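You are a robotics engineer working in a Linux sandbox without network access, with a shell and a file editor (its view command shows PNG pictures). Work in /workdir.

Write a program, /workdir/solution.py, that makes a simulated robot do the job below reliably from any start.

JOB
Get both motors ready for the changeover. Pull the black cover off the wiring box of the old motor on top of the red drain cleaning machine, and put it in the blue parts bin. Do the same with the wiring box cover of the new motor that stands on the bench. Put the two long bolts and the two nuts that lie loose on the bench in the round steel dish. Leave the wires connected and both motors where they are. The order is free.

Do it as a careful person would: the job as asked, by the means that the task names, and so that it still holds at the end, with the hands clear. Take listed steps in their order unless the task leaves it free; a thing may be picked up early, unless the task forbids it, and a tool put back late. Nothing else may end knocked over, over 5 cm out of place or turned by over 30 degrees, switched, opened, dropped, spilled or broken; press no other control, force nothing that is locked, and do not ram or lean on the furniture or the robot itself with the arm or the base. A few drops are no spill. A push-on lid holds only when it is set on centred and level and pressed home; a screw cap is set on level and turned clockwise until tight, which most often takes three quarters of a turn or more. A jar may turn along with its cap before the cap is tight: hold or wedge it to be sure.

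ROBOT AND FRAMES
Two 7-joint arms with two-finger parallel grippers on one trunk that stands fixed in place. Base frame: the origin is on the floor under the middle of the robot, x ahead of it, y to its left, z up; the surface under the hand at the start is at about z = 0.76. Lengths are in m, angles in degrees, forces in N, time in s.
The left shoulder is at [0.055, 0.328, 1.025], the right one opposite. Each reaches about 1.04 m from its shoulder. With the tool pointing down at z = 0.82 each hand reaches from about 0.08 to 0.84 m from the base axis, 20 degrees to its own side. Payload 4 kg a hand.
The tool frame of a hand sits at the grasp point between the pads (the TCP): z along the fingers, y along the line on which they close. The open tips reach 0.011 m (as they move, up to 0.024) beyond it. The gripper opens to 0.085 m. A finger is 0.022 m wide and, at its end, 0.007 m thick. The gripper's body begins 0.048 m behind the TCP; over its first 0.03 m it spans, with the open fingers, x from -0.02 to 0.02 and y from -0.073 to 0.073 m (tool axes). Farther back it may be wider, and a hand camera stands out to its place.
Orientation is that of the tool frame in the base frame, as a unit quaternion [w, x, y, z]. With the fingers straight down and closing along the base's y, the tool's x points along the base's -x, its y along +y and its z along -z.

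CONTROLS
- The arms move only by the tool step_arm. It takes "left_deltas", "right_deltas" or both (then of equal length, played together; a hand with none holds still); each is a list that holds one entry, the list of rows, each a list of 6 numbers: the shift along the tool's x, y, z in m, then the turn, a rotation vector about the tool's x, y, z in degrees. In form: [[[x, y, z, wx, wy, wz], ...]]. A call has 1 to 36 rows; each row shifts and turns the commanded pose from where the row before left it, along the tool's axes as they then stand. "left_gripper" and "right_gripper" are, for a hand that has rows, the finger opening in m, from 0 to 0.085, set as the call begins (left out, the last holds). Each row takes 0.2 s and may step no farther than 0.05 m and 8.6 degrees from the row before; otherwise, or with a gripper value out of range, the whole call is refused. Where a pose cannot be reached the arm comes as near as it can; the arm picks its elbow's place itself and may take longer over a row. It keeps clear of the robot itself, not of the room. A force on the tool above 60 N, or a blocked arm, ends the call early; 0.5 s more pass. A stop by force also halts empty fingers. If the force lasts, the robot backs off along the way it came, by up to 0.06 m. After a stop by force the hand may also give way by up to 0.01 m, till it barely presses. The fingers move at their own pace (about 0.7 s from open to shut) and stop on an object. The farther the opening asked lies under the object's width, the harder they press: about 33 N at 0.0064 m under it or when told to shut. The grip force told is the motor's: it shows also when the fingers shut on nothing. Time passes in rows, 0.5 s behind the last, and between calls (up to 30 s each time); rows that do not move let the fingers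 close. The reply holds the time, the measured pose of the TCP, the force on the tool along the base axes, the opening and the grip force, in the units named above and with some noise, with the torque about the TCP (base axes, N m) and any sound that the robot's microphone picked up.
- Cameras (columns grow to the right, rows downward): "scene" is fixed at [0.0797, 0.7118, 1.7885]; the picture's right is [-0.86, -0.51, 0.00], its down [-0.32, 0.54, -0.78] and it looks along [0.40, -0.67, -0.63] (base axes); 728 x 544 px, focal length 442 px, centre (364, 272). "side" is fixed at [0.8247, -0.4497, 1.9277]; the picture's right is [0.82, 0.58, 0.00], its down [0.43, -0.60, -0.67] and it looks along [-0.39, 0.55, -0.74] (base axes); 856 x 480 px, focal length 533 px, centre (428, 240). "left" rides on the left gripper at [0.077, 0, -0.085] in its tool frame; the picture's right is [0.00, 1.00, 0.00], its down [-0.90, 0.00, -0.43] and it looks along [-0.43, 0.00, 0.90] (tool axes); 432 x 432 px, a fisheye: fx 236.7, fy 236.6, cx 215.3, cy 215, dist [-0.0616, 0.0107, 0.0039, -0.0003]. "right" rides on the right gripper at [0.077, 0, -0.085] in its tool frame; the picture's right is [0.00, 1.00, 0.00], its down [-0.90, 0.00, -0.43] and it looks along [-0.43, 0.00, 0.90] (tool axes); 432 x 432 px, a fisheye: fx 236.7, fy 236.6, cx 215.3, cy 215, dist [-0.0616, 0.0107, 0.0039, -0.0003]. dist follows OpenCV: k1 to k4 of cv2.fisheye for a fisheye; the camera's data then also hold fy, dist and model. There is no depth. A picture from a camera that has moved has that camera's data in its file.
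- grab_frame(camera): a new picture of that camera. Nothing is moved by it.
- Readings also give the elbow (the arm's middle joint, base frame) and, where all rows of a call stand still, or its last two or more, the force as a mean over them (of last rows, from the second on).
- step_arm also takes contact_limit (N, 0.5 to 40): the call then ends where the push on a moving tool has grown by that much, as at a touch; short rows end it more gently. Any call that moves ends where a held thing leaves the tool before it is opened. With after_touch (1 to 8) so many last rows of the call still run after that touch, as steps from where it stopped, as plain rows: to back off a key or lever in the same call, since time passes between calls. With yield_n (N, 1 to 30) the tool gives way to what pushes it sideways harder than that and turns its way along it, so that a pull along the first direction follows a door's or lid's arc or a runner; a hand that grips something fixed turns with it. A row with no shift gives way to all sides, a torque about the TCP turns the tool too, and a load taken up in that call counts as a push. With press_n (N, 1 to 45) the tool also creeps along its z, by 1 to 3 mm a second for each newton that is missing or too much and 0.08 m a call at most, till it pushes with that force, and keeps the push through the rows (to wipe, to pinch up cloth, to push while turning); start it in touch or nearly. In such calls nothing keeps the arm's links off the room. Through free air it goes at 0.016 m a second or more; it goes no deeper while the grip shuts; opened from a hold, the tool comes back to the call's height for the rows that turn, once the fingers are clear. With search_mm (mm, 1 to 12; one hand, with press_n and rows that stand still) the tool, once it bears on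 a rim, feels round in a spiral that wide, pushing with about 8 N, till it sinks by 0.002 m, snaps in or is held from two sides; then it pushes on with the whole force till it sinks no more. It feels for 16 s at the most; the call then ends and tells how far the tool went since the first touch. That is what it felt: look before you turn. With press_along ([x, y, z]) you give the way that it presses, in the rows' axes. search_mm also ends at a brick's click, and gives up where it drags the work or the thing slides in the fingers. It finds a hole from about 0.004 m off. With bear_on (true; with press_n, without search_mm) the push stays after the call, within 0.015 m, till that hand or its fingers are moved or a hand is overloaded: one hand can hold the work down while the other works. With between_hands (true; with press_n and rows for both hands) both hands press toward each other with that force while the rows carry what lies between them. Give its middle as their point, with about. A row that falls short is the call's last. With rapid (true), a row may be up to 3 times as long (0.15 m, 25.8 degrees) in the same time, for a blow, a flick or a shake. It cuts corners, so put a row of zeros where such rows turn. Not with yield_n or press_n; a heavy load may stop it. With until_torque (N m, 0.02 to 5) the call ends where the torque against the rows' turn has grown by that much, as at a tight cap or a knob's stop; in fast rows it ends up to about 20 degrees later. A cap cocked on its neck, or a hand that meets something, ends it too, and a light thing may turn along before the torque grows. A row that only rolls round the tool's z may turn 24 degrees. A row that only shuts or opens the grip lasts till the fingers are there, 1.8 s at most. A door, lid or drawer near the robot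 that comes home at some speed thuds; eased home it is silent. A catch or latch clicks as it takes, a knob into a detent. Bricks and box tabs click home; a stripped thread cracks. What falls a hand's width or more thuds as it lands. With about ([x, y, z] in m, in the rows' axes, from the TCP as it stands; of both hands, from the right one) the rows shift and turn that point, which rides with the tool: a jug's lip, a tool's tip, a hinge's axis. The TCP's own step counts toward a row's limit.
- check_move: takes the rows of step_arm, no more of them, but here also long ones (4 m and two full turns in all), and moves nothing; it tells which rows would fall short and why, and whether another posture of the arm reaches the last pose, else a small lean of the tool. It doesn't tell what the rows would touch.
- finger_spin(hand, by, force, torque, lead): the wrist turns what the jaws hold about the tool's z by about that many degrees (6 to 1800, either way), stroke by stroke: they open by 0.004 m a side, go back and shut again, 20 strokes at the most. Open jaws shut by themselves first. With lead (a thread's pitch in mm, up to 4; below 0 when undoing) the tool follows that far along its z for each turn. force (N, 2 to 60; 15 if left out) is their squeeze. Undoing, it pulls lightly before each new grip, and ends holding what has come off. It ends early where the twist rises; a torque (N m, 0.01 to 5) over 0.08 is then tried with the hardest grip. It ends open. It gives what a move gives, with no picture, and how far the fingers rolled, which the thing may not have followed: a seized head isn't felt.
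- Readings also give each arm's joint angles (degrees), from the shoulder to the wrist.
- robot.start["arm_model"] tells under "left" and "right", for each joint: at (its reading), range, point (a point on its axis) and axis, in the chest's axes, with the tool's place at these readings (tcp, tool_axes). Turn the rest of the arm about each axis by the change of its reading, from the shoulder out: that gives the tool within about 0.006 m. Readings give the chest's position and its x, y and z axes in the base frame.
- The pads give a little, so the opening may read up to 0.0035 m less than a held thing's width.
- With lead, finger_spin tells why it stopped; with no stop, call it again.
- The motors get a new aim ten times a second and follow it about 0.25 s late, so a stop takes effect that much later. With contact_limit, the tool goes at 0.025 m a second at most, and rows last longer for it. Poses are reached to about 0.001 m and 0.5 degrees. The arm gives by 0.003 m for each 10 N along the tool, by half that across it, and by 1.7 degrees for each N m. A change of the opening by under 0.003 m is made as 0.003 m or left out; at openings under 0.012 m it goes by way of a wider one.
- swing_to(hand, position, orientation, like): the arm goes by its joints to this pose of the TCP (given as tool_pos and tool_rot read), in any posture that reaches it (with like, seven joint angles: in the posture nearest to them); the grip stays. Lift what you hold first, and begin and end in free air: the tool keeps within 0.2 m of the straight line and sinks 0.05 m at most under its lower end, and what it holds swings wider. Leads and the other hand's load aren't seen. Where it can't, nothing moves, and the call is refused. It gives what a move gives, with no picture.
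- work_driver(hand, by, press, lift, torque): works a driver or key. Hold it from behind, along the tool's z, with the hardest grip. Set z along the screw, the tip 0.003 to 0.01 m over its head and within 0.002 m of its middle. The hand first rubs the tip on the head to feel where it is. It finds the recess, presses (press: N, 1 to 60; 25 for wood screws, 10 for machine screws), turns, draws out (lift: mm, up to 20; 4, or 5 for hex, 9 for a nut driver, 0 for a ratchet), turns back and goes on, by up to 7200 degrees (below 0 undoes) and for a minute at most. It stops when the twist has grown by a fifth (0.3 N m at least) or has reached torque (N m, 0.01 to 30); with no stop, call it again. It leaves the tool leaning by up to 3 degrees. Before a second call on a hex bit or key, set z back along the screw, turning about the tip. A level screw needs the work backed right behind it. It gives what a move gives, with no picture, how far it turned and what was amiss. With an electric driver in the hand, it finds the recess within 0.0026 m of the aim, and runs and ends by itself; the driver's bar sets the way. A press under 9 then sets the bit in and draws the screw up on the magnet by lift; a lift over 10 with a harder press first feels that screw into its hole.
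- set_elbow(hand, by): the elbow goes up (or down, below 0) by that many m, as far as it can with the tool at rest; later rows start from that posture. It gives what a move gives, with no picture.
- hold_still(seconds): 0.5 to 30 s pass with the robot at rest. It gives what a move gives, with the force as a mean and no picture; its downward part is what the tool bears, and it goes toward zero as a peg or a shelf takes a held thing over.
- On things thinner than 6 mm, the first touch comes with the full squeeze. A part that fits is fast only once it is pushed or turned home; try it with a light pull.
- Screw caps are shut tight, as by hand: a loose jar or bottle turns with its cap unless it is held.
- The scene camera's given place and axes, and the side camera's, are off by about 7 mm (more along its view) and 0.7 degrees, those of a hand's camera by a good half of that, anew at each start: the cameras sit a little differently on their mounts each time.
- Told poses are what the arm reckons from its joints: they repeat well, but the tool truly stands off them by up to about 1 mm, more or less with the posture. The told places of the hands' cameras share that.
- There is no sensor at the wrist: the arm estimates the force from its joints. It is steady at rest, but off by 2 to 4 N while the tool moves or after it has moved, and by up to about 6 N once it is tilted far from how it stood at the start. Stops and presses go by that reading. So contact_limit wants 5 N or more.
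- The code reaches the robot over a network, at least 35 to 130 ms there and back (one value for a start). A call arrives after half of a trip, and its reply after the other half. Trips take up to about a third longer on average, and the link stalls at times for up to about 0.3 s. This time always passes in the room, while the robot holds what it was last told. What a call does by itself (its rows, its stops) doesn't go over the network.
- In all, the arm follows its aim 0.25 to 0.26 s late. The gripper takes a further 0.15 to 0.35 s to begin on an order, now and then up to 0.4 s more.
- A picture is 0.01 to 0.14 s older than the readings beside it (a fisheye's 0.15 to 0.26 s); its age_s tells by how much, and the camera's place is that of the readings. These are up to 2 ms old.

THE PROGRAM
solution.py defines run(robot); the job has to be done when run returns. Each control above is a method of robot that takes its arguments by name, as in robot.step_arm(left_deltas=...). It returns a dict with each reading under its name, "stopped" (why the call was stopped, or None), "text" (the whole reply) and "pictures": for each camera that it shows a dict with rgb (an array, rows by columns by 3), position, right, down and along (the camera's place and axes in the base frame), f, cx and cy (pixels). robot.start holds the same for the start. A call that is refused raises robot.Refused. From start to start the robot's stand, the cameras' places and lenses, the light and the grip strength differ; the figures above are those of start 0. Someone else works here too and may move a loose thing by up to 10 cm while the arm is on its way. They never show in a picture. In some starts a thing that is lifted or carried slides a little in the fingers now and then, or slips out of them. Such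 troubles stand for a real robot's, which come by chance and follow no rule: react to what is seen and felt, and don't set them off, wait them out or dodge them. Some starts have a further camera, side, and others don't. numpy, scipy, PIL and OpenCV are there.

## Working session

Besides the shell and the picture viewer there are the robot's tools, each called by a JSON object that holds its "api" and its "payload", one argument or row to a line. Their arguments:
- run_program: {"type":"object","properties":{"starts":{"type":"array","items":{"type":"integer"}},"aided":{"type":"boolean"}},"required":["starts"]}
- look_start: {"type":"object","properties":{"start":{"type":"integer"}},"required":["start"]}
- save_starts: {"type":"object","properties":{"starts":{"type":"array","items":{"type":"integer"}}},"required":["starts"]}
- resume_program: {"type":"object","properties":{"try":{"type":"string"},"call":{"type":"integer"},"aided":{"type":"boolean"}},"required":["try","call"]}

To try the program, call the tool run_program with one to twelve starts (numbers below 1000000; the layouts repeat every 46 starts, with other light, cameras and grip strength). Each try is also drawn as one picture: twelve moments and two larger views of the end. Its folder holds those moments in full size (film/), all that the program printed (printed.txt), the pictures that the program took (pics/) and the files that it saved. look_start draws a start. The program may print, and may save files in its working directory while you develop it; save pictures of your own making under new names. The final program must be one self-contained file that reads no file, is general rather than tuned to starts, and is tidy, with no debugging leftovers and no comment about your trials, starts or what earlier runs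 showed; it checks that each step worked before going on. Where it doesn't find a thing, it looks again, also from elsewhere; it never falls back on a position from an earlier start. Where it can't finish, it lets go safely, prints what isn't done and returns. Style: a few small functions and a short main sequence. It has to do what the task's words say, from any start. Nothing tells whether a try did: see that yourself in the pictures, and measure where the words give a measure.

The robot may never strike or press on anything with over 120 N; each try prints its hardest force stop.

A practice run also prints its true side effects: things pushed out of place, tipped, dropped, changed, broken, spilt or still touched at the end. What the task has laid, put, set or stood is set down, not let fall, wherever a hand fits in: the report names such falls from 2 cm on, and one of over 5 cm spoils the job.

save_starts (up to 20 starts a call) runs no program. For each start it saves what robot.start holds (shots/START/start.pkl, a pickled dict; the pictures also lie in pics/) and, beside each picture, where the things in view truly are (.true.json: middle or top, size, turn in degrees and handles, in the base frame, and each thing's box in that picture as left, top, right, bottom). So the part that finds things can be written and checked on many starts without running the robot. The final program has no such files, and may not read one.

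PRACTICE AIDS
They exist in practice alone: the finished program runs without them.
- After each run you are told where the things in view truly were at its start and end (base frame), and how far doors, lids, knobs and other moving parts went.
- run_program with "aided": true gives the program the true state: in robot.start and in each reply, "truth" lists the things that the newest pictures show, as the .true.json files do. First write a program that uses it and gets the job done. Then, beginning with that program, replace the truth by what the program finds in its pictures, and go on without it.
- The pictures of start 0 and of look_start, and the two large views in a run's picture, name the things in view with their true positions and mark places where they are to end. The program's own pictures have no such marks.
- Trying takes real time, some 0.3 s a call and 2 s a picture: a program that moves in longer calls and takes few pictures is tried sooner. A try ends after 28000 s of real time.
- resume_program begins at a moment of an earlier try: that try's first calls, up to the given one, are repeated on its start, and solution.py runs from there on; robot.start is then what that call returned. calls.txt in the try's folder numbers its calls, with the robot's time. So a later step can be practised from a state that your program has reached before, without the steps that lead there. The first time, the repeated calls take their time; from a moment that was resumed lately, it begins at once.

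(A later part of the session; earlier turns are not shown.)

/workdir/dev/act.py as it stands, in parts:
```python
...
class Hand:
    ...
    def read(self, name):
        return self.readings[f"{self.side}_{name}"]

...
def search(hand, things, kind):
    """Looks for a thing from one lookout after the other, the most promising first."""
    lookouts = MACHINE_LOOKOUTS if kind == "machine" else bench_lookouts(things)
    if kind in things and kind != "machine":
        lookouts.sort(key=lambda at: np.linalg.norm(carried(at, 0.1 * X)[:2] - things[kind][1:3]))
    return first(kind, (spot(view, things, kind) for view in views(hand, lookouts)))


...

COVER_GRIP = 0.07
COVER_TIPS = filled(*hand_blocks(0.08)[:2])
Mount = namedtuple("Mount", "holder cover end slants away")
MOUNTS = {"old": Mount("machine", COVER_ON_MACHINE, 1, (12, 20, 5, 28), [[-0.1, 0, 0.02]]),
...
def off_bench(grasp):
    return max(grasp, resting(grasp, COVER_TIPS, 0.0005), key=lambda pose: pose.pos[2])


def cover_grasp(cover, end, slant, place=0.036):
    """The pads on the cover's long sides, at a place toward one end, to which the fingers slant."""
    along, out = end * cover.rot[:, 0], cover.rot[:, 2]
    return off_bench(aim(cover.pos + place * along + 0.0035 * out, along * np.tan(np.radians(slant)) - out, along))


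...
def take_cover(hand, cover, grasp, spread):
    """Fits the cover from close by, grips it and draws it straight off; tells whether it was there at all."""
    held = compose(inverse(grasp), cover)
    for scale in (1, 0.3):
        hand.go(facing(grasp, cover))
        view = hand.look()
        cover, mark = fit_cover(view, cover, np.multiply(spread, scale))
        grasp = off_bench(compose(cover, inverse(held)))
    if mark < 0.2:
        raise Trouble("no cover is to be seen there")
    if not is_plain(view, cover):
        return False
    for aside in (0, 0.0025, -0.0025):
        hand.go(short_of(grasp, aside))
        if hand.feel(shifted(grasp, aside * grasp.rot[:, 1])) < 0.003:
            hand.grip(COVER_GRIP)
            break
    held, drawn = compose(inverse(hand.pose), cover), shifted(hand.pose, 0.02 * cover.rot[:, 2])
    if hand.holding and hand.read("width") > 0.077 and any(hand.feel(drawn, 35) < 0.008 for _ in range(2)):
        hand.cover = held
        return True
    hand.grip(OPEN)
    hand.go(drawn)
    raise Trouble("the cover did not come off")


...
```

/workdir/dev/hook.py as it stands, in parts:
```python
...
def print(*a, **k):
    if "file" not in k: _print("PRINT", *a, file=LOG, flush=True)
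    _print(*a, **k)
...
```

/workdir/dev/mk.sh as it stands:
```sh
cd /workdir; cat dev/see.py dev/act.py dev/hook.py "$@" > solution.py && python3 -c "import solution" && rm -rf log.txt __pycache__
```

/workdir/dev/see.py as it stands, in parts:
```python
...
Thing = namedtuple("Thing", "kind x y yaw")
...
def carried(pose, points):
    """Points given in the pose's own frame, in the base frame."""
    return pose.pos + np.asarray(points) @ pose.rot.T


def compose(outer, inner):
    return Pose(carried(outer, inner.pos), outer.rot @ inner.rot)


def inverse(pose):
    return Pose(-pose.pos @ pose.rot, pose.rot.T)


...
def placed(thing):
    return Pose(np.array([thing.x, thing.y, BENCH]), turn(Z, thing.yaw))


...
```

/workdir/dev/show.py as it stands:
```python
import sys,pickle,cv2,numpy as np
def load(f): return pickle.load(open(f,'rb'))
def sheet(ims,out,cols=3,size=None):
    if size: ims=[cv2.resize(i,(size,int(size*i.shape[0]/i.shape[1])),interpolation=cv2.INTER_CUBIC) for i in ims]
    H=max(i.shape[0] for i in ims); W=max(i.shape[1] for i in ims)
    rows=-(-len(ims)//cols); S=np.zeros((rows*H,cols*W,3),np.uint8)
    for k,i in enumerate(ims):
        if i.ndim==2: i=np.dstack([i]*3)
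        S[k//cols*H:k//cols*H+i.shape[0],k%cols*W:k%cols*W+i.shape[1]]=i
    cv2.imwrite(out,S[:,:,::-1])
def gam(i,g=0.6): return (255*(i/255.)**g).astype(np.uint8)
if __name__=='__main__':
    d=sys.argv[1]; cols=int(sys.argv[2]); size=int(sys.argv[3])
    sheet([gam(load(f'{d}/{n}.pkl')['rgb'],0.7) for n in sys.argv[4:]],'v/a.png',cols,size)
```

```bash
cd /workdir; cat dev/hook.py; cat dev/lg.py; ls runs | tail -20; cat dev/e2.py; cat dev/ut.py
```

```text
import pickle, sys, time
np.set_printoptions(precision=4, suppress=True, linewidth=200)
LOG = open("log.txt", "w")
TRUTH = {}
def note(*a):
    print("   ", *a, file=LOG, flush=True)
def who(d=2):
    f = sys._getframe(d); out = []
    while f and f.f_code.co_name != "run":
        out.append(f.f_code.co_name); f = f.f_back
    return "<".join(n for n in out if n[0] not in "_<")
_look, _call, _print = Hand.look, Hand.call, print
COUNT = [0]
def print(*a, **k):
    if "file" not in k: _print("PRINT", *a, file=LOG, flush=True)
    _print(*a, **k)
def _look2(self):
    v = _look(self); COUNT[0] += 1
    d = dict(v.cam); d["readings"] = {k: x for k, x in self.readings.items() if k not in ("pictures", "text", "arm_model")}
    d["who"], d["mount"], d["held"] = who(), np.median(self.offsets, 0), None if self.cover is None else tuple(self.cover)
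    pickle.dump(d, open(f"p{COUNT[0]:03d}.pkl", "wb"))
    TRUTH["now"] = self.readings.get("truth") or []
    note(f"LOOK p{COUNT[0]:03d}", d["who"], "|", "; ".join(f"{t['name'].replace('motor box ','').replace('steel parts ','')} {t['centre']} {t.get('yaw')}/{t.get('tilt')}" for t in TRUTH["now"] if "centre" in t and t["name"] in ("bolt", "nut", "steel parts dish", "bolt bin", "new motor box cover", "old motor box cover", "new motor")))
    return v
def _call2(self, control, **a):
    r = _call(self, control, **a)
    if a.get("camera") is None and a.get("seconds") is None:
        snd = [x for x in self.readings["text"].split("\n") if "sound" in x]
        _print(self.readings["clock"], who(), np.array(self.read("tool_pos")), "w", self.read("width"), self.read("grasp_force"), "F", self.read("wrist_force"), "q", np.round(self.read("joint angles")).astype(int), r or "", *snd, file=LOG, flush=True)
    return r
Hand.look, Hand.call = _look2, _call2
_fp = find_parts
def find_parts(view, others):
    r = _fp(view, others); note("parts", [(p.kind, round(p.x, 4), round(p.y, 4), round(p.yaw)) for p in r]); return r
import sys,re
# usage: lg.py run [from-time [to-time]] ; compact log view
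d=sys.argv[1]; t0=float(sys.argv[2]) if len(sys.argv)>2 else 0; t1=float(sys.argv[3]) if len(sys.argv)>3 else 1e9
import glob
d=glob.glob(f'runs/{d}*')[0]
t=0; last={}
for l in open(d+'/log.txt'):
    l=l.rstrip(); m=re.match(r'([\d.]+) ',l)
    if m: t=float(m.group(1))
    if 'LOOK' in l:
        head,_,rest=l.partition('|'); items=[x.strip() for x in rest.split(';') if x.strip()]
        new=[x for x in items if x not in last]; last.update({x:1 for x in items})
        l=head+'| '+'; '.join(new)
    l=l.replace('play<','').replace('np.float64','').replace('; the commanded pose is now the measured one','').replace(' (left hand)','').replace('the force on the tool changed by as much as was asked','TOUCH')
    if t0<=t<=t1: print(l[:220])
020_start15
020_start19
020_start22
020_start23
021_start0
022_start15
022_start19
023_start15
023_start16
023_start19
023_start20
023_start22
023_start23
024_start23
025_start23
025_start24
025_start25
025_start26
025_start27
025_start28
from b8 import *
import re
def true_cover(f,name):
    txt=open(f[:-8]+'log.txt').read()
    st=int(f.split('start')[1].split('/')[0])%46
    L=st%5 if st<30 else {30:1,31:2,34:2,32:3,35:3}.get(st,4)
    dx,dy=[(0,0),(.05,.1),(.1,.05),(.05,0),(.05,.05)][L]
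    return on(S,0.686+dx,0.107+dy,-6,S.COVER_ON_MACHINE) if name=='old' else on(S,0.318+dx,-0.325+dy,0,S.COVER_ON_MOTOR)
if __name__=='__main__':
    ims=[]
    for f in sys.argv[1:]:
        v=lview(S,f); name='old' if v.tool.pos[2]>1.1 else 'new'; P=true_cover(f,name)
        g=S.shifted(P,np.array([0.003,-0.002,0.0]))
        c,m=S.fit_cover(v,g,[0.02,0.02,0.02,1,2,1]); print(f,S.carried(S.inverse(P),c.pos),m,S.fit_cover(v,P,[0.003,0.003,0.003,1,2,1]) [1],NOTES[-1])
        im=draw(v,S.moved(S.COVER_EDGES,*c)[:,0],k=3,col=(255,0,0),g=0.5); im=draw(v,S.moved(S.COVER_EDGES,*P)[:,0],im,k=3,col=(0,255,0))
        pts=S.moved(S.COVER_EDGES,*c)[:,0]
        ims+=[crop(v,im,pts,3,40,640),crop(v,cv2.resize(gam(v.cam['rgb'],0.5),None,fx=3,fy=3,interpolation=cv2.INTER_CUBIC),pts,3,40,640)]
    sheet(ims,'v/a.png',2)
import sys,time,json,glob,pickle; sys.path[:0]=['dev','.']
import numpy as np
from show import *
from summ import things
np.set_printoptions(precision=3,suppress=True,linewidth=170)
NOTES=[]
def use(S):
    S.note=lambda *a: NOTES.append(a)
def startview(S,st,h):
    w,x,y,z=st[h+'_tool_rot']; tool=S.Pose(np.array(st[h+'_tool_pos']),S.Rotation.from_quat([x,y,z,w]).as_matrix())
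    m,sc=S.camera_offset(S.View(st['pictures'][h],tool,0.085,np.zeros(3)))
    return S.View(st['pictures'][h],tool,st[h+'_width'],m)
def truth(s,name): return [np.array(t['centre']) for t in things(s) if t['name']==name and 'centre' in t]
import cv2
def draw(v,pts,im=None,k=2,col=(255,255,0),g=0.7):
    if im is None: im=cv2.resize(gam(v.cam['rgb'],g),None,fx=k,fy=k,interpolation=cv2.INTER_CUBIC)
    for uv in v.pixels(pts.reshape(-1,3))*k+(k-1)/2: cv2.circle(im,tuple(uv.round().astype(int)),1,col,-1)
    return im
def g8(a,k=2): return cv2.resize(np.uint8(np.clip(a,0,1)*255),None,fx=k,fy=k,interpolation=cv2.INTER_NEAREST)
def toolof(S,r,h='left'):
    w,x,y,z=r[h+'_tool_rot']; return S.Pose(np.array(r[h+'_tool_pos']),S.Rotation.from_quat([x,y,z,w]).as_matrix())
def pview(S,f,m=None,held=None):
    P=load(f); r=P['readings']; t=toolof(S,r)
    if m is None: m=S.camera_offset(S.View(P,t,0.085,np.zeros(3)))[0]
    return S.View(P,t,r['left_width'],m,held)
def on(S,x,y,yaw,P):
    s=S.placed(S.Thing('',x,y,yaw)); r=s.rot@P.rot
    return S.Pose(S.carried(s,P.pos),r)
def crop(v,im,pts,k,pad=30,size=520):
    uv=v.pixels(pts.reshape(-1,3))*k; c=(uv.min(0)+uv.max(0))/2; h=np.ptp(uv,axis=0).max()/2+pad*k/2
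    M=np.array([[size/(2*h),0,-(c[0]-h)*size/(2*h)],[0,size/(2*h),-(c[1]-h)*size/(2*h)]])
    return cv2.warpAffine(im,M,(size,size),flags=cv2.INTER_AREA)
def lview(S,f):
    P=load(f); r=P['readings']; side='left'
    v=S.View(P,toolof(S,r),r['left_width'],P['mount'],P['held'] and S.Pose(*P['held'])); v.who=P['who']; v.truth=r.get('truth') or []; v.file=f
    return v
def tr(v,name): return [t for t in v.truth if t['name']==name and 'centre' in t]
```

```bash
cd /workdir; cat > dev/f1.py <<'EOF'
import sys,glob,re
import numpy as np
np.set_printoptions(precision=4,suppress=True,linewidth=170)
# TCP at grips of box covers vs truth
sys.path[:0]=['dev','.']
import see as S
def true_cover(st,name):
    st%=46
    L=st%5 if st<30 else {30:1,31:2,34:2,32:3,35:3}.get(st,4)
    dx,dy=[(0,0),(.05,.1),(.1,.05),(.05,0),(.05,.05)][L]
    if name=='old': return S.compose(S.placed(S.Thing('',0.686+dx,0.107+dy,-6)),S.COVER_ON_MACHINE)
    return S.compose(S.placed(S.Thing('',0.318+dx,-0.325+dy,0)),S.COVER_ON_MOTOR)
for d in sorted(sum([glob.glob(f'runs/{p}*') for p in sys.argv[1:]],[])):
    st=int(d.split('start')[1])
    try: L=open(d+'/log.txt').read().split('\n')
    except: continue
    for l in L:
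        if 'grip<take_cover<pull_cover' in l:
            p=np.array(list(map(float,re.search(r'\[(.*?)\]',l).group(1).split()))); w=re.search(r' w ([\d.]+)',l).group(1)
            name='old' if p[2]>1.1 else 'new'
            print(d[5:],name,S.carried(S.inverse(true_cover(st,name)),p)*1000,w)
EOF
python3 dev/f1.py 019 02 | sort -k2,2 -s
```

```text
020_start15 new [-27.1      0.8151  13.9351] 0.08
020_start19 new [-37.8     -1.5868   5.04  ] 0.08
020_start22 new [-38.9      0.2192   6.8031] 0.0802
020_start23 new [-39.4      0.9016   8.0893] 0.08
022_start15 new [-29.1      5.8456  21.249 ] 0.0699
022_start15 new [-28.5      4.6558  18.5371] 0.0848
022_start19 new [-36.2     -1.5868   5.04  ] 0.08
023_start15 new [-34.7      1.0164   6.2247] 0.08
023_start16 new [-37.2      1.1827   7.0072] 0.08
023_start19 new [-36.4     -1.8594   5.2002] 0.08
023_start20 new [-34.4      2.5644   7.7359] 0.0799
023_start22 new [-40.3     -0.1158   6.6698] 0.0802
023_start23 new [-38.4      0.7267   8.2287] 0.08
025_start23 new [-35.1      0.8146   5.7564] 0.08
025_start24 new [-35.5      0.9932   7.5587] 0.0799
025_start25 new [-37.       1.3098   6.1623] 0.0802
025_start26 new [-33.4      0.4309   9.7229] 0.08
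025_start27 new [-34.7      1.7181   4.2353] 0.0801
025_start28 new [-32.9      1.0079   7.1466] 0.0801
020_start15 old [37.0887 -0.7729  7.998 ] 0.08
020_start19 old [39.3169  0.7265  7.6415] 0.08
020_start22 old [40.8322  0.031   7.6232] 0.0806
020_start23 old [35.4827 -0.6744  6.7894] 0.08
022_start15 old [38.7636 -0.4534 11.5901] 0.08
022_start19 old [36.3693  0.262   5.2738] 0.08
023_start15 old [38.7439 -0.5074 10.3708] 0.08
023_start16 old [37.5881  0.4646  8.3289] 0.08
023_start19 old [38.9444  0.4041  6.5382] 0.08
023_start20 old [39.5103 -0.478   7.6835] 0.0799
023_start22 old [37.5148 -0.0199  8.1055] 0.0802
023_start23 old [36.7793 -0.5924  7.2159] 0.08
025_start23 old [35.4215 -1.4194  9.2756] 0.08
025_start24 old [39.8646 -0.1774  9.1981] 0.0799
025_start25 old [37.5827 -0.5802  9.343 ] 0.0802
025_start26 old [38.7617 -0.2112  8.7827] 0.08
025_start27 old [35.9229 -0.2406  9.8222] 0.0801
025_start28 old [37.2947 -0.13    8.8192] 0.0801
```

```bash
cd /workdir; python3 dev/lg.py 025_start27 | grep -n -E "pick_cover|cover \[|PRINT" | cut -c1-230 | sed -n 1,70p
```

```text
186:193.5 go<go_home<tried<stow_cover [0.3693 0.2997 1.1309] w 0.0852 0.0 F [-1.0, -1.9, -1.3] q [56 -3 48 93  2 89 -8]
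187:195.3 swing<tried<go_home<tried<stow_cover [0.3997 0.1198 1.1296] w 0.0852 0.1 F [-0.7, -0.1, -1.5] q [ 74  16  58  79 -13  92  13]
188:203.4 go<travel<views<first<search<pull_cover<tried<stow_cover [0.4292 0.2008 1.1697] w 0.0852 0.1 F [2.7, -0.1, -1.2] q [ -26  -26  -51  118   24   37 -140]
191:206.9 go<pull_cover<tried<stow_cover [0.6374 0.1396 1.2868] w 0.0852 0.1 F [1.5, -0.8, -2.9] q [ -84  -35  -89   98   38   12 -149]
192:208.2 go<take_cover<pull_cover<tried<stow_cover [0.7358 0.1383 1.2662] w 0.0852 0.0 F [0.5, -1.5, -3.0] q [-107  -38 -105   86   33    8 -145]
194:    cover [-0.002   0.0007  0.0068  0.7081 -0.7361  0.3093] 0.360000420994994
195:210.5 go<take_cover<pull_cover<tried<stow_cover [0.7301 0.1357 1.2678] w 0.0852 0.3 F [0.0, -0.2, -2.2] q [-106  -38 -105   86   32   11 -145]
197:    cover [-0.0003 -0.0001  0.      0.3101 -0.2133 -0.1966] 0.34263051142491185
198:213.0 go<take_cover<pull_cover<tried<stow_cover [0.7533 0.1867 1.275 ] w 0.0852 0.0 F [0.3, -1.0, -2.3] q [-113  -35 -108   86   32    6 -141]
199:214.7 feel<take_cover<pull_cover<tried<stow_cover [0.7807 0.1927 1.2699] w 0.0852 0.1 F [0.5, -1.8, -1.8] q [-119  -36 -113   82   31    7 -139]
200:216.5 grip<take_cover<pull_cover<tried<stow_cover [0.7801 0.1923 1.2713] w 0.0801 36.9 F [0.6, -1.9, 1.1] q [-119  -36 -112   82   31    6 -140]
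201:217.8 feel<take_cover<pull_cover<tried<stow_cover [0.7609 0.1932 1.2744] w 0.0801 36.8 F [1.9, -0.1, -2.4] q [-116  -34 -111   85   40    7 -147]
202:219.2 go<pull_cover<tried<stow_cover [0.6617 0.1927 1.2947] w 0.0801 36.4 F [1.1, -0.6, -1.7] q [ -91  -30  -91   97   40    9 -145]
203:222.1 go<travel<put_cover<tried<deliver<stow_cover [0.4668 0.1582 0.9807] w 0.0801 36.4 F [-0.1, -1.6, -0.4] q [-120  -36 -131   83   -7   78 -104]
204:    LOOK p027 put_cover<tried<deliver<stow_cover | old cover [0.467, 0.123, 0.968] -90.0/4
205:    cover [ 0.0002 -0.0019 -0.0022 -0.5574  3.184  -0.6896] 0.5173560967008035
208:225.8 go<put_cover<tried<deliver<stow_cover [0.469  0.2814 0.9281] w 0.0801 36.5 F [-0.4, -1.9, -1.8] q [-128  -36 -129   98   -5   62  -96]
209:231.9 feel<put_cover<tried<deliver<stow_cover [0.4688 0.2806 0.7935] w 0.0801 37.1 F [-0.9, -0.7, 0.0] q [-133  -48 -137  105  -13   43  -95]
210:233.7 grip<release<put_cover<tried<deliver<stow_cover [0.4688 0.2806 0.7935] w 0.0852 0.1 F [-0.9, -0.8, -0.1] q [-133  -48 -137  105  -13   43  -95]
211:236.0 go<put_cover<tried<deliver<stow_cover [0.4672 0.1583 0.9804] w 0.0852 0.0 F [0.6, -0.9, -1.3] q [-120  -36 -131   83   -7   77 -104]
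212:    LOOK p028 put_cover<tried<deliver<stow_cover | old cover [0.471, 0.248, 0.767] -89.0/0
214:238.1 go<rise<let_go<tried<deliver<stow_cover [0.467  0.159  1.0194] w 0.0852 0.2 F [0.3, -1.2, -2.5] q [-120  -34 -131   79   -5   83 -104]
215:239.5 grip<let_go<tried<deliver<stow_cover [0.4671 0.1591 1.0194] w 0.0852 0.0 F [0.2, -0.9, -2.3] q [-120  -34 -131   79   -5   83 -104]
216:242.4 go<go_home<tried<stow_cover [0.3705 0.3013 1.1295] w 0.0852 0.0 F [-0.9, -1.9, -1.6] q [-134   -1 -134   90   -1   89    0]
217:252.5 swing<tried<go_home<tried<stow_cover [0.3994 0.12   1.1305] w 0.0852 0.2 F [0.8, 0.2, 0.0] q [ 74  16  58  79 -13  92  13]
218:255.0 go<travel<views<first<search<pull_cover<tried<stow_cover [ 0.5004 -0.141   1.0495] w 0.0852 0.0 F [-1.7, 0.7, -0.3] q [ 54  37  34  62 -43  76  70]
221:260.1 go<pull_cover<tried<stow_cover [ 0.3727 -0.1854  1.0123] w 0.0852 0.1 F [0.6, 1.8, -0.2] q [ 76  36  -3 127 -45 -70  96]
222:261.5 go<take_cover<pull_cover<tried<stow_cover [ 0.3746 -0.2449  0.8714] w 0.0852 0.1 F [-1.2, -0.2, -2.6] q [ 79  60  -2 113 -45 -77  89]
224:    cover [ 0.0101  0.0011 -0.0015  0.3849  1.1335  0.0103] 0.5535097136767944
225:263.7 go<take_cover<pull_cover<tried<stow_cover [ 0.3746 -0.2347  0.8712] w 0.0852 0.0 F [-0.6, 0.3, -1.7] q [ 78  60  -2 116 -42 -79  86]
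227:    cover [ 0.0015  0.0004  0.0017 -0.2218  0.1545 -0.2218] 0.5159975152911157
228:266.2 go<take_cover<pull_cover<tried<stow_cover [ 0.3905 -0.2944  0.8671] w 0.0852 0.0 F [0.5, -0.1, -1.4] q [ 78  62  -1 104 -43 -71  92]
229:268.0 feel<take_cover<pull_cover<tried<stow_cover [ 0.4133 -0.3097  0.8616] w 0.0852 0.1 F [-0.2, 1.1, -2.1] q [ 76  63   0 100 -42 -67  94]
230:269.8 grip<take_cover<pull_cover<tried<stow_cover [ 0.4135 -0.3097  0.8622] w 0.0801 36.9 F [-1.0, 3.4, 3.0] q [ 76  63  -1 100 -42 -68  94]
231:271.2 feel<take_cover<pull_cover<tried<stow_cover [ 0.3934 -0.31    0.8664] w 0.0801 36.7 F [0.1, 0.2, -2.6] q [ 78  62  -1 101 -44 -69  95]
232:274.3 go<pull_cover<tried<stow_cover [ 0.5527 -0.1601  1.0272] w 0.0801 37.0 F [-0.4, 0.1, -2.4] q [ 52  37   2 116 -15 -54  88]
233:277.0 go<travel<put_cover<tried<deliver<stow_cover [0.514  0.0684 1.0227] w 0.0704 0.0 F [-0.8, 0.9, 0.3] q [-38  27 -71 121  68   5  21] stopped in row 6: the held thing left the tool
234:PRINT new: stopped in row 6: the held thing left the tool
235:278.8 grip<let_go<tried<deliver<stow_cover [0.5139 0.068  1.0226] w 0.0852 0.1 F [-0.6, 0.8, 0.4] q [-38  27 -71 121  67   5  21]
236:282.4 go<go_home<tried<stow_cover [0.3702 0.3    1.1304] w 0.0852 0.1 F [-0.1, -2.0, -0.6] q [-71  10 -89  90  10  90 -17]
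237:289.7 swing<tried<go_home<tried<stow_cover [0.4001 0.1198 1.1301] w 0.0852 0.0 F [-1.3, -0.4, -1.8] q [ 74  16  58  79 -14  93  13]
238:292.4 go<travel<views<first<pick_cover<tried<stow_cover [0.4993 0.1402 1.0501] w 0.0852 0.1 F [-1.2, -0.2, 0.0] q [ 36  22  42  88 -40  80 103]
239:    LOOK p032 views<first<pick_cover<tried<stow_cover | new cover [0.671, 0.067, 0.78] -28.0/14
240:296.0 go<travel<views<first<pick_cover<tried<stow_cover [ 0.4992 -0.1409  1.0492] w 0.0852 0.1 F [0.0, 0.2, -0.7] q [ 56  38  38  63 -46  77  71]
241:    LOOK p033 views<first<pick_cover<tried<stow_cover | 
242:300.4 go<travel<views<first<pick_cover<tried<stow_cover [0.498  0.3298 1.0501] w 0.0852 0.1 F [-1.0, -0.3, -1.0] q [ 13  25  45  86 -38  91 125]
243:    LOOK p034 views<first<pick_cover<tried<stow_cover | 
244:    cover [  0.6825   0.0556 -32.5426] 0.985 1.0 0.8504752310025189
245:    cover [ -0.0067   0.0044  -0.0027   1.7148 -15.6732   5.8604] 0.421249121112779
246:310.0 go<travel<pick_cover<tried<stow_cover [0.6786 0.0619 0.8367] w 0.0852 0.0 F [0.2, -0.7, -1.4] q [  51   72   80   64  -75   82 -142]
247:310.8 go<take_cover<pick_cover<tried<stow_cover [0.6785 0.0621 0.837 ] w 0.0852 0.0 F [-0.3, -0.2, -1.6] q [  51   72   81   64  -75   81 -142]
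248:    LOOK p035 take_cover<pick_cover<tried<stow_cover | 
249:    cover [-0.0063 -0.0005  0.0108  3.1846  4.3914 -0.8743] 0.5958722476458893
250:313.1 go<take_cover<pick_cover<tried<stow_cover [0.6728 0.06   0.845 ] w 0.0852 0.1 F [0.3, -1.0, -2.1] q [  51   73   82   57  -70   86 -147]
251:    LOOK p036 take_cover<pick_cover<tried<stow_cover | 
252:    cover [-0.0002 -0.0002  0.0004  0.6691  0.1093  0.0724] 0.6233874626431853
253:315.6 go<take_cover<pick_cover<tried<stow_cover [0.6361 0.0805 0.8145] w 0.0852 0.2 F [0.0, -1.3, -0.6] q [  56   74   82   71  -72   81 -140]
254:317.3 feel<take_cover<pick_cover<tried<stow_cover [0.6388 0.0829 0.7873] w 0.0852 0.0 F [-0.3, 0.6, -0.6] q [  56   76   80   72  -73   79 -140]
255:319.6 grip<take_cover<pick_cover<tried<stow_cover [0.638  0.0825 0.7873] w 0.0784 41.0 F [0.2, 0.4, -0.8] q [  56   75   80   72  -73   78 -139]
256:320.9 feel<take_cover<pick_cover<tried<stow_cover [0.6339 0.0821 0.8072] w 0.0784 40.9 F [-0.7, 1.1, -1.8] q [  57   74   82   72  -72   80 -140]
257:323.4 go<rise<travel<put_cover<tried<deliver<stow_cover [0.6346 0.0819 1.0188] w 0.0784 40.6 F [0.6, -1.8, -2.1] q [  51   59   88   51  -62  100 -149]
258:324.5 go<travel<put_cover<tried<deliver<stow_cover [0.5742 0.1093 1.0201] w 0.0683 0.0 F [1.7, -0.9, -1.1] q [  60   56   90   64  -52   99 -122] stopped in row 4: the held thing left the tool
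259:PRINT new: stopped in row 4: the held thing left the tool
260:326.8 grip<let_go<tried<deliver<stow_cover [0.574  0.1104 1.0215] w 0.0852 0.0 F [0.9, -1.5, -2.2] q [  60   56   90   63  -52   99 -122]
261:330.8 go<go_home<tried<stow_cover [0.3696 0.3001 1.129 ] w 0.0852 0.1 F [0.6, -2.0, -1.1] q [ 90 -11  73  94  10  89 -18]
262:333.0 swing<tried<go_home<tried<stow_cover [0.3998 0.1196 1.1297] w 0.0852 0.0 F [0.2, -1.1, 0.6] q [ 74  16  59  79 -14  93  13]
263:335.6 go<travel<views<first<pick_cover<tried<stow_cover [0.4995 0.1398 1.0508] w 0.0852 0.1 F [-1.2, -0.6, -0.2] q [ 36  22  42  88 -41  80 103]
264:    LOOK p037 views<first<pick_cover<tried<stow_cover | new cover [0.628, 0.105, 0.763] -77.0/0
265:    cover [  0.6297   0.1038 102.6165] 0.9625 0.75 0.8801523513312959
266:    cover [ 0.0012  0.0002 -0.0127 -2.4287  1.1537  1.0574] 0.6512423287314462
```

```bash
cd /workdir; python3 dev/lg.py 025_start27 335 460 | cut -c1-230 | sed -n 1,70p; ls runs/025_start27 | tr '\n' ' '
```

```text
335.6 go<travel<views<first<pick_cover<tried<stow_cover [0.4995 0.1398 1.0508] w 0.0852 0.1 F [-1.2, -0.6, -0.2] q [ 36  22  42  88 -41  80 103]
    LOOK p037 views<first<pick_cover<tried<stow_cover | new cover [0.628, 0.105, 0.763] -77.0/0
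    cover [  0.6297   0.1038 102.6165] 0.9625 0.75 0.8801523513312959
    cover [ 0.0012  0.0002 -0.0127 -2.4287  1.1537  1.0574] 0.6512423287314462
339.8 go<travel<pick_cover<tried<stow_cover [0.6236 0.1234 0.8255] w 0.0852 0.1 F [0.4, 0.0, 0.1] q [ 39  52  41  78 -44  60  88]
340.5 go<take_cover<pick_cover<tried<stow_cover [0.6225 0.122  0.8256] w 0.0852 0.1 F [-0.1, 0.5, -1.1] q [ 39  52  41  78 -44  60  88]
    LOOK p038 take_cover<pick_cover<tried<stow_cover | 
    cover [-0.0001  0.001   0.0029  2.2659  0.3167  0.059 ] 0.7004629590583233
342.8 go<take_cover<pick_cover<tried<stow_cover [0.6236 0.1229 0.8277] w 0.0852 0.1 F [-0.2, -1.5, 0.2] q [ 37  53  40  76 -44  63  88]
    LOOK p039 take_cover<pick_cover<tried<stow_cover | 
    cover [ 0.      0.0001 -0.0001 -0.4976 -0.0626  0.0785] 0.6965498565602829
345.1 go<take_cover<pick_cover<tried<stow_cover [0.6271 0.1094 0.8062] w 0.0852 0.0 F [-0.1, -0.9, -0.5] q [ 38  56  41  75 -45  62  87]
346.9 feel<take_cover<pick_cover<tried<stow_cover [0.6291 0.1038 0.7786] w 0.0852 0.1 F [-0.9, -2.0, -0.3] q [ 38  58  39  75 -46  58  88]
349.1 grip<take_cover<pick_cover<tried<stow_cover [0.6289 0.1038 0.7792] w 0.0784 41.2 F [-1.4, -1.9, 1.6] q [ 38  58  39  75 -46  59  88]
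350.7 feel<take_cover<pick_cover<tried<stow_cover [0.6279 0.1041 0.7989] w 0.0784 41.4 F [-0.5, -1.1, -3.1] q [ 38  56  39  75 -45  60  86]
352.0 go<rise<travel<put_cover<tried<deliver<stow_cover [0.6283 0.1045 0.9381] w 0.0707 0.1 F [-0.8, -2.6, -2.7] q [ 39  47  45  65 -40  77  80] stopped in row 4: the held thing left the tool
PRINT new: stopped in row 4: the held thing left the tool
353.1 go<rise<let_go<tried<deliver<stow_cover [0.628  0.1045 1.0205] w 0.0707 0.1 F [0.9, -1.1, -1.7] q [ 36  44  44  55 -36  88  75]
354.7 grip<let_go<tried<deliver<stow_cover [0.6281 0.1045 1.0204] w 0.0852 0.0 F [0.8, -1.2, -1.2] q [ 36  44  44  55 -36  88  75]
357.6 go<go_home<tried<stow_cover [0.3708 0.3    1.1299] w 0.0852 0.0 F [0.0, -3.0, -1.0] q [ 84  -7  71  93   7  89 -13]
359.7 swing<tried<go_home<tried<stow_cover [0.4001 0.1201 1.1296] w 0.0852 0.0 F [-0.2, -1.4, -1.1] q [ 74  16  58  79 -13  92  13]
362.2 go<travel<views<first<pick_cover<tried<stow_cover [0.4987 0.1399 1.0497] w 0.0852 0.2 F [-0.4, 0.4, -0.1] q [ 36  22  41  88 -40  79 103]
    LOOK p040 views<first<pick_cover<tried<stow_cover | new cover [0.623, 0.119, 0.763] -90.0/0
    cover [  0.627    0.1179 -88.2427] 0.9675 0.75 0.9172243154046966
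    cover [-0.001  -0.0036 -0.012   2.6424  0.2127 -1.017 ] 0.6665896913076362
366.4 go<travel<pick_cover<tried<stow_cover [0.6214 0.135  0.8261] w 0.0852 0.0 F [0.0, -1.4, -1.4] q [ 37  52  40  77 -41  61 100]
367.2 go<take_cover<pick_cover<tried<stow_cover [0.6207 0.1361 0.8253] w 0.0852 0.0 F [0.2, -1.2, -0.9] q [ 37  52  40  78 -41  61 100]
    LOOK p041 take_cover<pick_cover<tried<stow_cover | 
    cover [ 0.0001 -0.0006  0.002  -2.1141 -1.5317 -0.1779] 0.6703641117476624
369.5 go<take_cover<pick_cover<tried<stow_cover [0.6217 0.1361 0.8267] w 0.0852 0.1 F [0.0, -1.3, -1.1] q [ 35  52  38  76 -42  63 101]
    LOOK p042 take_cover<pick_cover<tried<stow_cover | 
    cover [ 0.0001  0.0002  0.0003 -0.009  -0.1283  0.1   ] 0.6886097123020196
372.0 go<take_cover<pick_cover<tried<stow_cover [0.6225 0.1228 0.8058] w 0.0852 0.1 F [0.2, -0.9, -0.8] q [ 35  54  37  75 -43  62 100]
373.8 feel<take_cover<pick_cover<tried<stow_cover [0.6237 0.119  0.7783] w 0.0852 0.0 F [0.3, -0.8, -1.1] q [ 35  57  37  75 -45  60 101]
375.7 grip<take_cover<pick_cover<tried<stow_cover [0.6237 0.1187 0.7789] w 0.0789 40.5 F [0.2, -0.9, -1.0] q [ 35  57  37  75 -45  60 101]
377.3 feel<take_cover<pick_cover<tried<stow_cover [0.6237 0.1201 0.7988] w 0.0789 40.3 F [-0.5, -0.8, -3.4] q [ 35  55  37  75 -43  62 100]
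379.0 go<rise<travel<put_cover<tried<deliver<stow_cover [0.6235 0.1192 1.0194] w 0.0789 40.3 F [0.4, -2.2, -2.4] q [ 34  44  42  54 -35  90  88]
381.4 go<travel<put_cover<tried<deliver<stow_cover [0.4683 0.3392 0.9803] w 0.0789 40.3 F [-0.2, -0.4, -0.8] q [ 16  24  44  99 -35  77 130]
    LOOK p043 put_cover<tried<deliver<stow_cover | new cover [0.469, 0.336, 0.965] -91.0/12
    cover [ 0.0009  0.001   0.0003  0.6518  0.7256 -0.3846] 0.48343965000068556
    bin [ 0.4718  0.2495 -0.5529] 1.0 0.8 0.850977620555525
    place 0.024461555017105563 0.004689696081678352 -6.999999999978945
385.1 go<put_cover<tried<deliver<stow_cover [0.4741 0.2419 0.9333] w 0.0789 41.0 F [0.6, -1.2, -2.3] q [ 50  28  48 101 -16  61  94]
391.6 feel<put_cover<tried<deliver<stow_cover [0.47   0.2415 0.7984] w 0.068 0.2 F [1.9, -1.1, -1.2] q [ 43  41  39 110 -28  41 101] stopped in row 28: the held thing left the tool
PRINT new: the cover did not get to the bin's floor
393.3 go<rise<let_go<tried<deliver<stow_cover [0.4697 0.2419 1.0204] w 0.0707 0.1 F [0.2, -1.3, -2.0] q [ 53  22  52  92 -11  74  90]
395.1 grip<let_go<tried<deliver<stow_cover [0.4697 0.2418 1.0205] w 0.0848 0.1 F [0.5, -0.9, -2.1] q [ 53  22  52  92 -11  74  90]
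398.0 go<go_home<tried<stow_cover [0.3706 0.3004 1.1304] w 0.0848 0.0 F [-0.1, -1.5, -1.1] q [ 77  -5  67  93   5  89 -10]
399.9 swing<tried<go_home<tried<stow_cover [0.4004 0.12   1.1301] w 0.0848 0.2 F [0.4, -0.4, -1.1] q [ 73  15  57  79 -13  92  12]
402.5 go<travel<views<first<pick_cover<tried<stow_cover [0.4981 0.1396 1.0495] w 0.0848 0.1 F [-0.8, -1.9, -2.3] q [ 35  22  40  88 -40  80 103]
    LOOK p044 views<first<pick_cover<tried<stow_cover | new cover [0.465, 0.245, 0.774] -91.0/0; old cover [0.472, 0.245, 0.767] -90.0/0
405.9 go<travel<views<first<pick_cover<tried<stow_cover [ 0.4998 -0.1409  1.049 ] w 0.0848 0.0 F [-1.0, -1.1, -1.9] q [ 55  38  37  62 -45  77  71]
    LOOK p045 views<first<pick_cover<tried<stow_cover | 
410.2 go<travel<views<first<pick_cover<tried<stow_cover [0.4965 0.3299 1.0513] w 0.0848 0.1 F [-0.2, -1.3, -0.7] q [ 13  25  45  86 -38  91 126]
    LOOK p046 views<first<pick_cover<tried<stow_cover | 
412.7 go<travel<views<first<pick_cover<tried<stow_cover [0.5802 0.259  1.0494] w 0.0848 0.1 F [-1.2, -0.1, -1.8] q [ 16  34  43  71 -46  93 115]
    LOOK p047 views<first<pick_cover<tried<stow_cover | 
415.9 go<travel<views<first<pick_cover<tried<stow_cover [0.5782 0.0194 1.0503] w 0.0848 0.1 F [-0.9, -1.7, -0.7] q [ 39  38  40  64 -48  85  89]
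    LOOK p048 views<first<pick_cover<tried<stow_cover | 
418.8 go<travel<views<first<pick_cover<tried<stow_cover [ 0.4289 -0.0404  1.0497] w 0.0848 0.1 F [0.5, -1.3, -0.8] q [ 62  22  41  89 -40  69  80]
    LOOK p049 views<first<pick_cover<tried<stow_cover | 
422.1 go<travel<views<first<pick_cover<tried<stow_cover [0.4298 0.2195 1.0501] w 0.0848 0.2 F [0.5, -0.1, -1.1] q [ 37  13  50 101 -35  79 112]
    LOOK p050 views<first<pick_cover<tried<stow_cover | 
PRINT new: no cover is to be seen
424.6 grip<let_go<tried<deliver<stow_cover [0.4297 0.219  1.05  ] w 0.0848 0.0 F [0.5, -0.1, -1.1] q [ 37  13  50 101 -35  79 112]
427.7 go<travel<tried [0.3703 0.3011 1.1298] w 0.0848 0.1 F [0.7, -1.0, -1.7] q [57 -3 50 93  2 89 -7]
PRINT Not known to be put away: the new motor's cover
calls.txt film film.png log.txt p001.pkl p002.pkl p003.pkl p004.pkl p005.pkl p006.pkl p007.pkl p008.pkl p009.pkl p010.pkl p011.pkl p012.pkl p013.pkl p014.pkl p015.pkl p016.pkl p017.pkl p018.pkl p019.pkl p020.pkl p021.pkl p022.pkl p023.pkl p024.pkl p025.pkl p026.pkl p027.pkl p028.pkl p029.pkl p030.pkl p031.pkl p032.pkl p033.pkl p034.pkl p035.pkl p036.pkl p037.pkl p038.pkl p039.pkl p040.pkl p041.pkl p042.pkl p043.pkl p044.pkl p045.pkl p046.pkl p047.pkl p048.pkl p049.pkl p050.pkl pics printed.txt solution.py 
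```

```bash
cd /workdir; cp dev/see.py dev/see_v4.py; cp dev/act.py dev/act_v4.py; python3 - <<'EOF'
s=open('dev/act.py').read()
s=s.replace('''COVER_GRIP = 0.07
''','''COVER_GRIP = 0.07
OFF_FACE = 0.002  # how far the TCP stays off a gripped cover's face
''')
s=s.replace("cover.pos + place * along + 0.0035 * out","cover.pos + place * along + OFF_FACE * out")
s=s.replace('''    held = compose(inverse(grasp), cover)
    for scale in (1, 0.3):''','''    hold = compose(inverse(cover), grasp)
    hold.pos[2] = OFF_FACE
    for scale in (1, 0.3):''')
s=s.replace("grasp = off_bench(compose(cover, inverse(held)))","grasp = off_bench(compose(cover, hold))")
open('dev/act.py','w').write(s)
EOF
sh dev/mk.sh dev/x4.py
```

```text
(no output)
```

{"api": "run_program", "payload": {
  "starts": [15,22,23],
  "aided": true
}}

```text
start 15: the program ran to its end; ended at 529 s after 321 calls; force stops 1, the hardest at 60 N; side effects: none; picture: runs/026_start15/film.png
truly, at the start (base frame, m): bolt bin top [0.37, 0.2, 0.764], turned -90.0 degrees; bolt middle [0.33, 0.02, 0.769], turned -90.0 degrees; steel parts dish middle [0.34, -0.12, 0.777], turned -90.0 degrees; bolt middle [0.41, 0.03, 0.769], turned -90.0 degrees; nut middle [0.48, -0.01, 0.764], turned -90.0 degrees; nut middle [0.47, -0.1, 0.764], turned -90.0 degrees; new motor direction switch middle [0.354, -0.32, 0.909], turned to -0.0 degrees (shut -24.0, open 24.0); new motor reset button middle [0.416, -0.236, 0.885], slid to -0.0 (shut 0.0, open 0.003); new motor box cover middle [0.318, -0.325, 0.862], turned -90.0 degrees; new motor middle [0.412, -0.329, 0.838], turned -90.0 degrees; new motor pulley middle [0.43, -0.459, 0.835], turned to 0.0 degrees (shut 0.0, open 360.0);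 bolt bin middle [0.37, 0.2, 0.822], turned -90.0 degrees; machine cord middle [0.617, -0.299, 0.846]; old motor hose barb middle [0.7, 0.161, 1.211], turned to -0.0 degrees (shut 0.0, open 3.0); old motor box cover middle [0.686, 0.107, 1.261], turned -96.0 degrees; front motor bolt middle [0.723, 0.102, 1.157], turned -96.0 degrees
truly, at the end (base frame, m): bolt bin top [0.376, 0.241, 0.764], turned -81.0 degrees; bolt middle [0.33, 0.02, 0.769], turned -90.0 degrees; steel parts dish middle [0.34, -0.121, 0.777], turned -88.0 degrees; bolt middle [0.41, 0.03, 0.769], turned -90.0 degrees; nut middle [0.48, -0.01, 0.764], turned -90.0 degrees; nut middle [0.469, -0.101, 0.764], turned -90.0 degrees; old motor box cover middle [0.44, 0.006, 0.774], turned 90.0 degrees; bolt bin middle [0.376, 0.241, 0.822], turned -81.0 degrees; new motor box cover middle [0.38, 0.237, 0.767], turned -81.0 degrees; front motor bolt middle [0.723, 0.102, 1.157], turned -96.0 degrees; new motor direction switch middle [0.354, -0.32, 0.909], turned to -0.0 degrees (shut -24.0, open 24.0); black wire middle [0.692, 0.092, 1.246]; old motor hose barb middle [0.7, 0.161, 1.211], turned to 0.0 degrees (shut 0.0, open 3.0); new motor pulley middle [0.43, -0.46, 0.835], turned to 0.0 degrees (shut 0.0, open 360.0); drain cleaning machine middle [0.799, 0.085, 1.039], turned -94.0 degrees; cable drum middle [0.796, 0.078, 0.967], turned to 0.0 degrees (shut 0.0, open 360.0)
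truly, parts that move: new motor direction switch turns from -24 (shut) to 24 (open) degrees: -0 at the start, -0 to -0 on the way, -0 at the end; new motor reset button slides from 0 (shut) to 3 (open) mm: -0 at the start, -0 to -0 on the way, -0 at the end; new motor pulley turns from 0 (shut) to 360 (open) degrees: 0 at the start, 0 to 0 on the way, 0 at the end; old motor hose barb turns from 0 (shut) to 3 (open) degrees: -0 at the start, -0 to -0 on the way, 0 at the end; old motor direction switch turns from -24 (shut) to 24 (open) degrees: 0 at the start, 0 to 0 on the way, 0 at the end; old motor reset button slides from 0 (shut) to 3 (open) mm: -0 at the start, -0 to -0 on the way, -0 at the end; pliers handle turns from 0 (shut) to 28 (open) degrees: 0 at the start, 0 to 0 on the way, 0 at the end; folding handle turns from 0 (shut) to 180 (open) degrees: -0 at the start, -0 to -0 on the way, -0 at the end
going home: refused: it found no way there; nothing moved
going home: refused: it found no way there; nothing moved
going home: refused: it found no way there; nothing moved
drop: a move fell short
new: a move fell short
going home: refused: it found no way there; nothing moved
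going home: refused: it found no way there; nothing moved
going home: refused: it found no way there; nothing moved
DROP old indish [ 0.37 -0.14  0.82] []
old: the hand cannot get there
   now []
  picked 1
DROP old bin [0.41 0.07 0.91] [([0.326, -0.01, 0.773], -167.0, 172)]
  picked 0
DROP old tube [0.58 0.06 1.02] []
  picked 0
DROP old binend [0.53 0.2  0.92] [([0.545, 0.126, 0.763], -92.0, 180)]
old: stopped in row 9 (left hand): the force on the tool passed its limit at 60 N (the readings are from after the stop); the commanded pose is now the measured one
   now [([0.545, 0.126, 0.763], -92.0, 180)]
old: the hand cannot get there
   now [([0.545, 0.126, 0.763], -92.0, 180)]
  picked 2
old: no bin is to be seen
old: no bin is to be seen
old: no bin is to be seen
old: no bin is to be seen

start 22: the program ran to its end; ended at 483 s after 294 calls; force stops 0; side effects: none; picture: runs/026_start22/film.png
truly, at the start (base frame, m): bolt bin top [0.47, 0.25, 0.764], turned -90.0 degrees; bolt middle [0.43, 0.07, 0.769], turned -90.0 degrees; steel parts dish middle [0.44, -0.07, 0.777], turned -90.0 degrees; bolt middle [0.51, 0.08, 0.769], turned -90.0 degrees; nut middle [0.58, 0.04, 0.764], turned -90.0 degrees; nut middle [0.57, -0.05, 0.764], turned -90.0 degrees; new motor direction switch middle [0.454, -0.27, 0.909], turned to -0.0 degrees (shut -24.0, open 24.0); new motor box cover middle [0.418, -0.275, 0.862], turned -90.0 degrees; new motor reset button middle [0.516, -0.186, 0.885], slid to -0.0 (shut 0.0, open 0.003); new motor middle [0.512, -0.279, 0.838], turned -90.0 degrees; new motor pulley middle [0.53, -0.409, 0.835], turned to 0.0 degrees (shut 0.0, open 360.0); bolt bin middle [0.47, 0.25, 0.822], turned -90.0 degrees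; nut driver middle [0.4, -0.56, 0.775], turned -90.0 degrees
truly, at the end (base frame, m): bolt bin top [0.47, 0.25, 0.764], turned -90.0 degrees; bolt middle [0.393, 0.052, 0.767], turned -73.0 degrees; steel parts dish middle [0.44, -0.07, 0.777], turned -90.0 degrees; bolt middle [0.505, 0.073, 0.769], turned -86.0 degrees; nut middle [0.58, 0.04, 0.764], turned -90.0 degrees; nut middle [0.57, -0.049, 0.764], turned -89.0 degrees; bolt bin middle [0.47, 0.25, 0.822], turned -90.0 degrees; new motor box cover middle [0.471, 0.252, 0.767], turned 91.0 degrees; old motor box cover middle [0.645, 0.21, 0.763], turned 107.0 degrees; nut driver middle [0.4, -0.56, 0.775], turned -90.0 degrees; old motor hose barb middle [0.8, 0.211, 1.211], turned to 0.0 degrees (shut 0.0, open 3.0); black wire middle [0.792, 0.143, 1.246]; white wire middle [0.801, 0.142, 1.237]; green wire middle [0.796, 0.164, 1.246]; new motor pulley middle [0.53, -0.409, 0.835], turned to 0.0 degrees (shut 0.0, open 360.0); cord gland middle [0.803, 0.095, 1.245], turned -53.0 degrees
truly, parts that move: new motor direction switch turns from -24 (shut) to 24 (open) degrees: -0 at the start, -0 to -0 on the way, -0 at the end; new motor reset button slides from 0 (shut) to 3 (open) mm: -0 at the start, -0 to -0 on the way, -0 at the end; new motor pulley turns from 0 (shut) to 360 (open) degrees: 0 at the start, 0 to 0 on the way, 0 at the end; old motor hose barb turns from 0 (shut) to 3 (open) degrees: -0 at the start, -0 to -0 on the way, 0 at the end; old motor direction switch turns from -24 (shut) to 24 (open) degrees: 0 at the start, 0 to 0 on the way, 0 at the end; pliers handle turns from 0 (shut) to 28 (open) degrees: 0 at the start, 0 to 0 on the way, 0 at the end; folding handle turns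 from 0 (shut) to 180 (open) degrees: -0 at the start, -0 to -0 on the way, -0 at the end; guard clip bar turns from 0 (shut) to 0 (open) degrees: -0 at the start, -0 to -0 on the way, -0 at the end
DROP new tube [0.69 0.14 1.02] []
new: a move fell short
   now []
  picked 1
DROP new indish [ 0.43 -0.03  0.83] [([0.451, -0.073, 0.797], -65.0, 0)]
new: the hand cannot get there
   now [([0.499, -0.005, 0.78], -59.0, 26)]
new: the cover did not come off
   now [([0.499, -0.006, 0.781], -57.0, 26)]
new: the cover did not come off
   now [([0.498, -0.007, 0.781], -56.0, 26)]
new: a move fell short
  LOST 3
DROP old binend [0.63 0.21 0.91] []
  picked 0
DROP old bin [0.47 0.12 0.92] []
old: the hand cannot get there
   now []
  picked 1
DROP old dish [ 0.48 -0.07  0.83] []
  picked 0

start 23: the program ran to its end; ended at 417 s after 265 calls; force stops 0; side effects: none; picture: runs/026_start23/film.png
truly, at the start (base frame, m): bolt bin top [0.42, 0.2, 0.764], turned -90.0 degrees; bolt middle [0.38, 0.02, 0.769], turned -90.0 degrees; steel parts dish middle [0.39, -0.12, 0.777], turned -90.0 degrees; bolt middle [0.46, 0.03, 0.769], turned -90.0 degrees; nut middle [0.53, -0.01, 0.764], turned -90.0 degrees; nut middle [0.52, -0.1, 0.764], turned -90.0 degrees; new motor direction switch middle [0.404, -0.32, 0.909], turned to -0.0 degrees (shut -24.0, open 24.0); new motor box cover middle [0.368, -0.325, 0.862], turned -90.0 degrees; new motor reset button middle [0.466, -0.236, 0.885], slid to -0.0 (shut 0.0, open 0.003); new motor middle [0.462, -0.329, 0.838], turned -90.0 degrees; new motor pulley middle [0.48, -0.459, 0.835], turned to 0.0 degrees (shut 0.0, open 360.0); bolt bin middle [0.42, 0.2, 0.822], turned -90.0 degrees; machine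 cord middle [0.667, -0.299, 0.846]; old motor hose barb middle [0.75, 0.161, 1.211], turned to -0.0 degrees (shut 0.0, open 3.0); old motor box cover middle [0.736, 0.107, 1.261], turned -96.0 degrees
truly, at the end (base frame, m): bolt bin top [0.415, 0.22, 0.764], turned -83.0 degrees; bolt middle [0.38, 0.02, 0.769], turned -90.0 degrees; steel parts dish middle [0.39, -0.12, 0.777], turned -90.0 degrees; bolt middle [0.46, 0.03, 0.769], turned -90.0 degrees; nut middle [0.53, -0.01, 0.764], turned -90.0 degrees; nut middle [0.52, -0.1, 0.764], turned -90.0 degrees; bolt bin middle [0.415, 0.22, 0.822], turned -83.0 degrees; new motor direction switch middle [0.404, -0.32, 0.909], turned to -0.0 degrees (shut -24.0, open 24.0); new motor pulley middle [0.48, -0.459, 0.835], turned to 0.0 degrees (shut 0.0, open 360.0); old motor box cover middle [0.401, -0.119, 0.797], turned 119.0 degrees; new motor blue wire middle [0.379, -0.348, 0.828]; nut driver middle [0.35, -0.61, 0.775], turned -90.0 degrees; new motor box cover middle [0.673, 0.178, 0.783], turned 77.0 degrees; old motor hose barb middle [0.75, 0.161, 1.211], turned to 0.0 degrees (shut 0.0, open 3.0); new motor middle [0.462, -0.329, 0.838], turned -90.0 degrees; green wire middle [0.746, 0.114, 1.246]
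truly, parts that move: new motor direction switch turns from -24 (shut) to 24 (open) degrees: -0 at the start, -0 to -0 on the way, -0 at the end; new motor reset button slides from 0 (shut) to 3 (open) mm: -0 at the start, -0 to -0 on the way, -0 at the end; new motor pulley turns from 0 (shut) to 360 (open) degrees: 0 at the start, 0 to 0 on the way, 0 at the end; old motor hose barb turns from 0 (shut) to 3 (open) degrees: -0 at the start, -0 to -0 on the way, 0 at the end; old motor direction switch turns from -24 (shut) to 24 (open) degrees: 0 at the start, 0 to 0 on the way, 0 at the end; motor plate turns from 0 (shut) to 0 (open) degrees: -0 at the start, -0 to -0 on the way, -0 at the end; pliers handle turns from 0 (shut) to 28 (open) degrees: 0 at the start, 0 to 0 on the way, 0 at the end; folding handle turns from 0 (shut) to 180 (open) degrees: -0 at the start, -0 to -0 on the way, -0 at the end
DROP new tube [0.64 0.01 1.02] [([0.623, 0.044, 0.763], -81.0, 0)]
new: a move fell short
   now [([0.607, 0.104, 0.763], -82.0, 0)]
  picked 1
DROP new binend [0.58 0.2  0.92] [([0.673, 0.178, 0.783], 77.0, 156)]
new: the hand cannot get there
   now [([0.673, 0.178, 0.783], 77.0, 156)]
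new: the hand cannot get there
   now [([0.673, 0.178, 0.783], 77.0, 156)]
new: the hand cannot get there
   now [([0.673, 0.178, 0.783], 77.0, 156)]
new: the hand cannot get there
  LOST 3
DROP old indish [ 0.42 -0.15  0.82] []
old: no cover is to be seen
   now []
old: no cover is to be seen
   now []
old: no cover is to be seen
   now []
old: no cover is to be seen
  LOST 3
```

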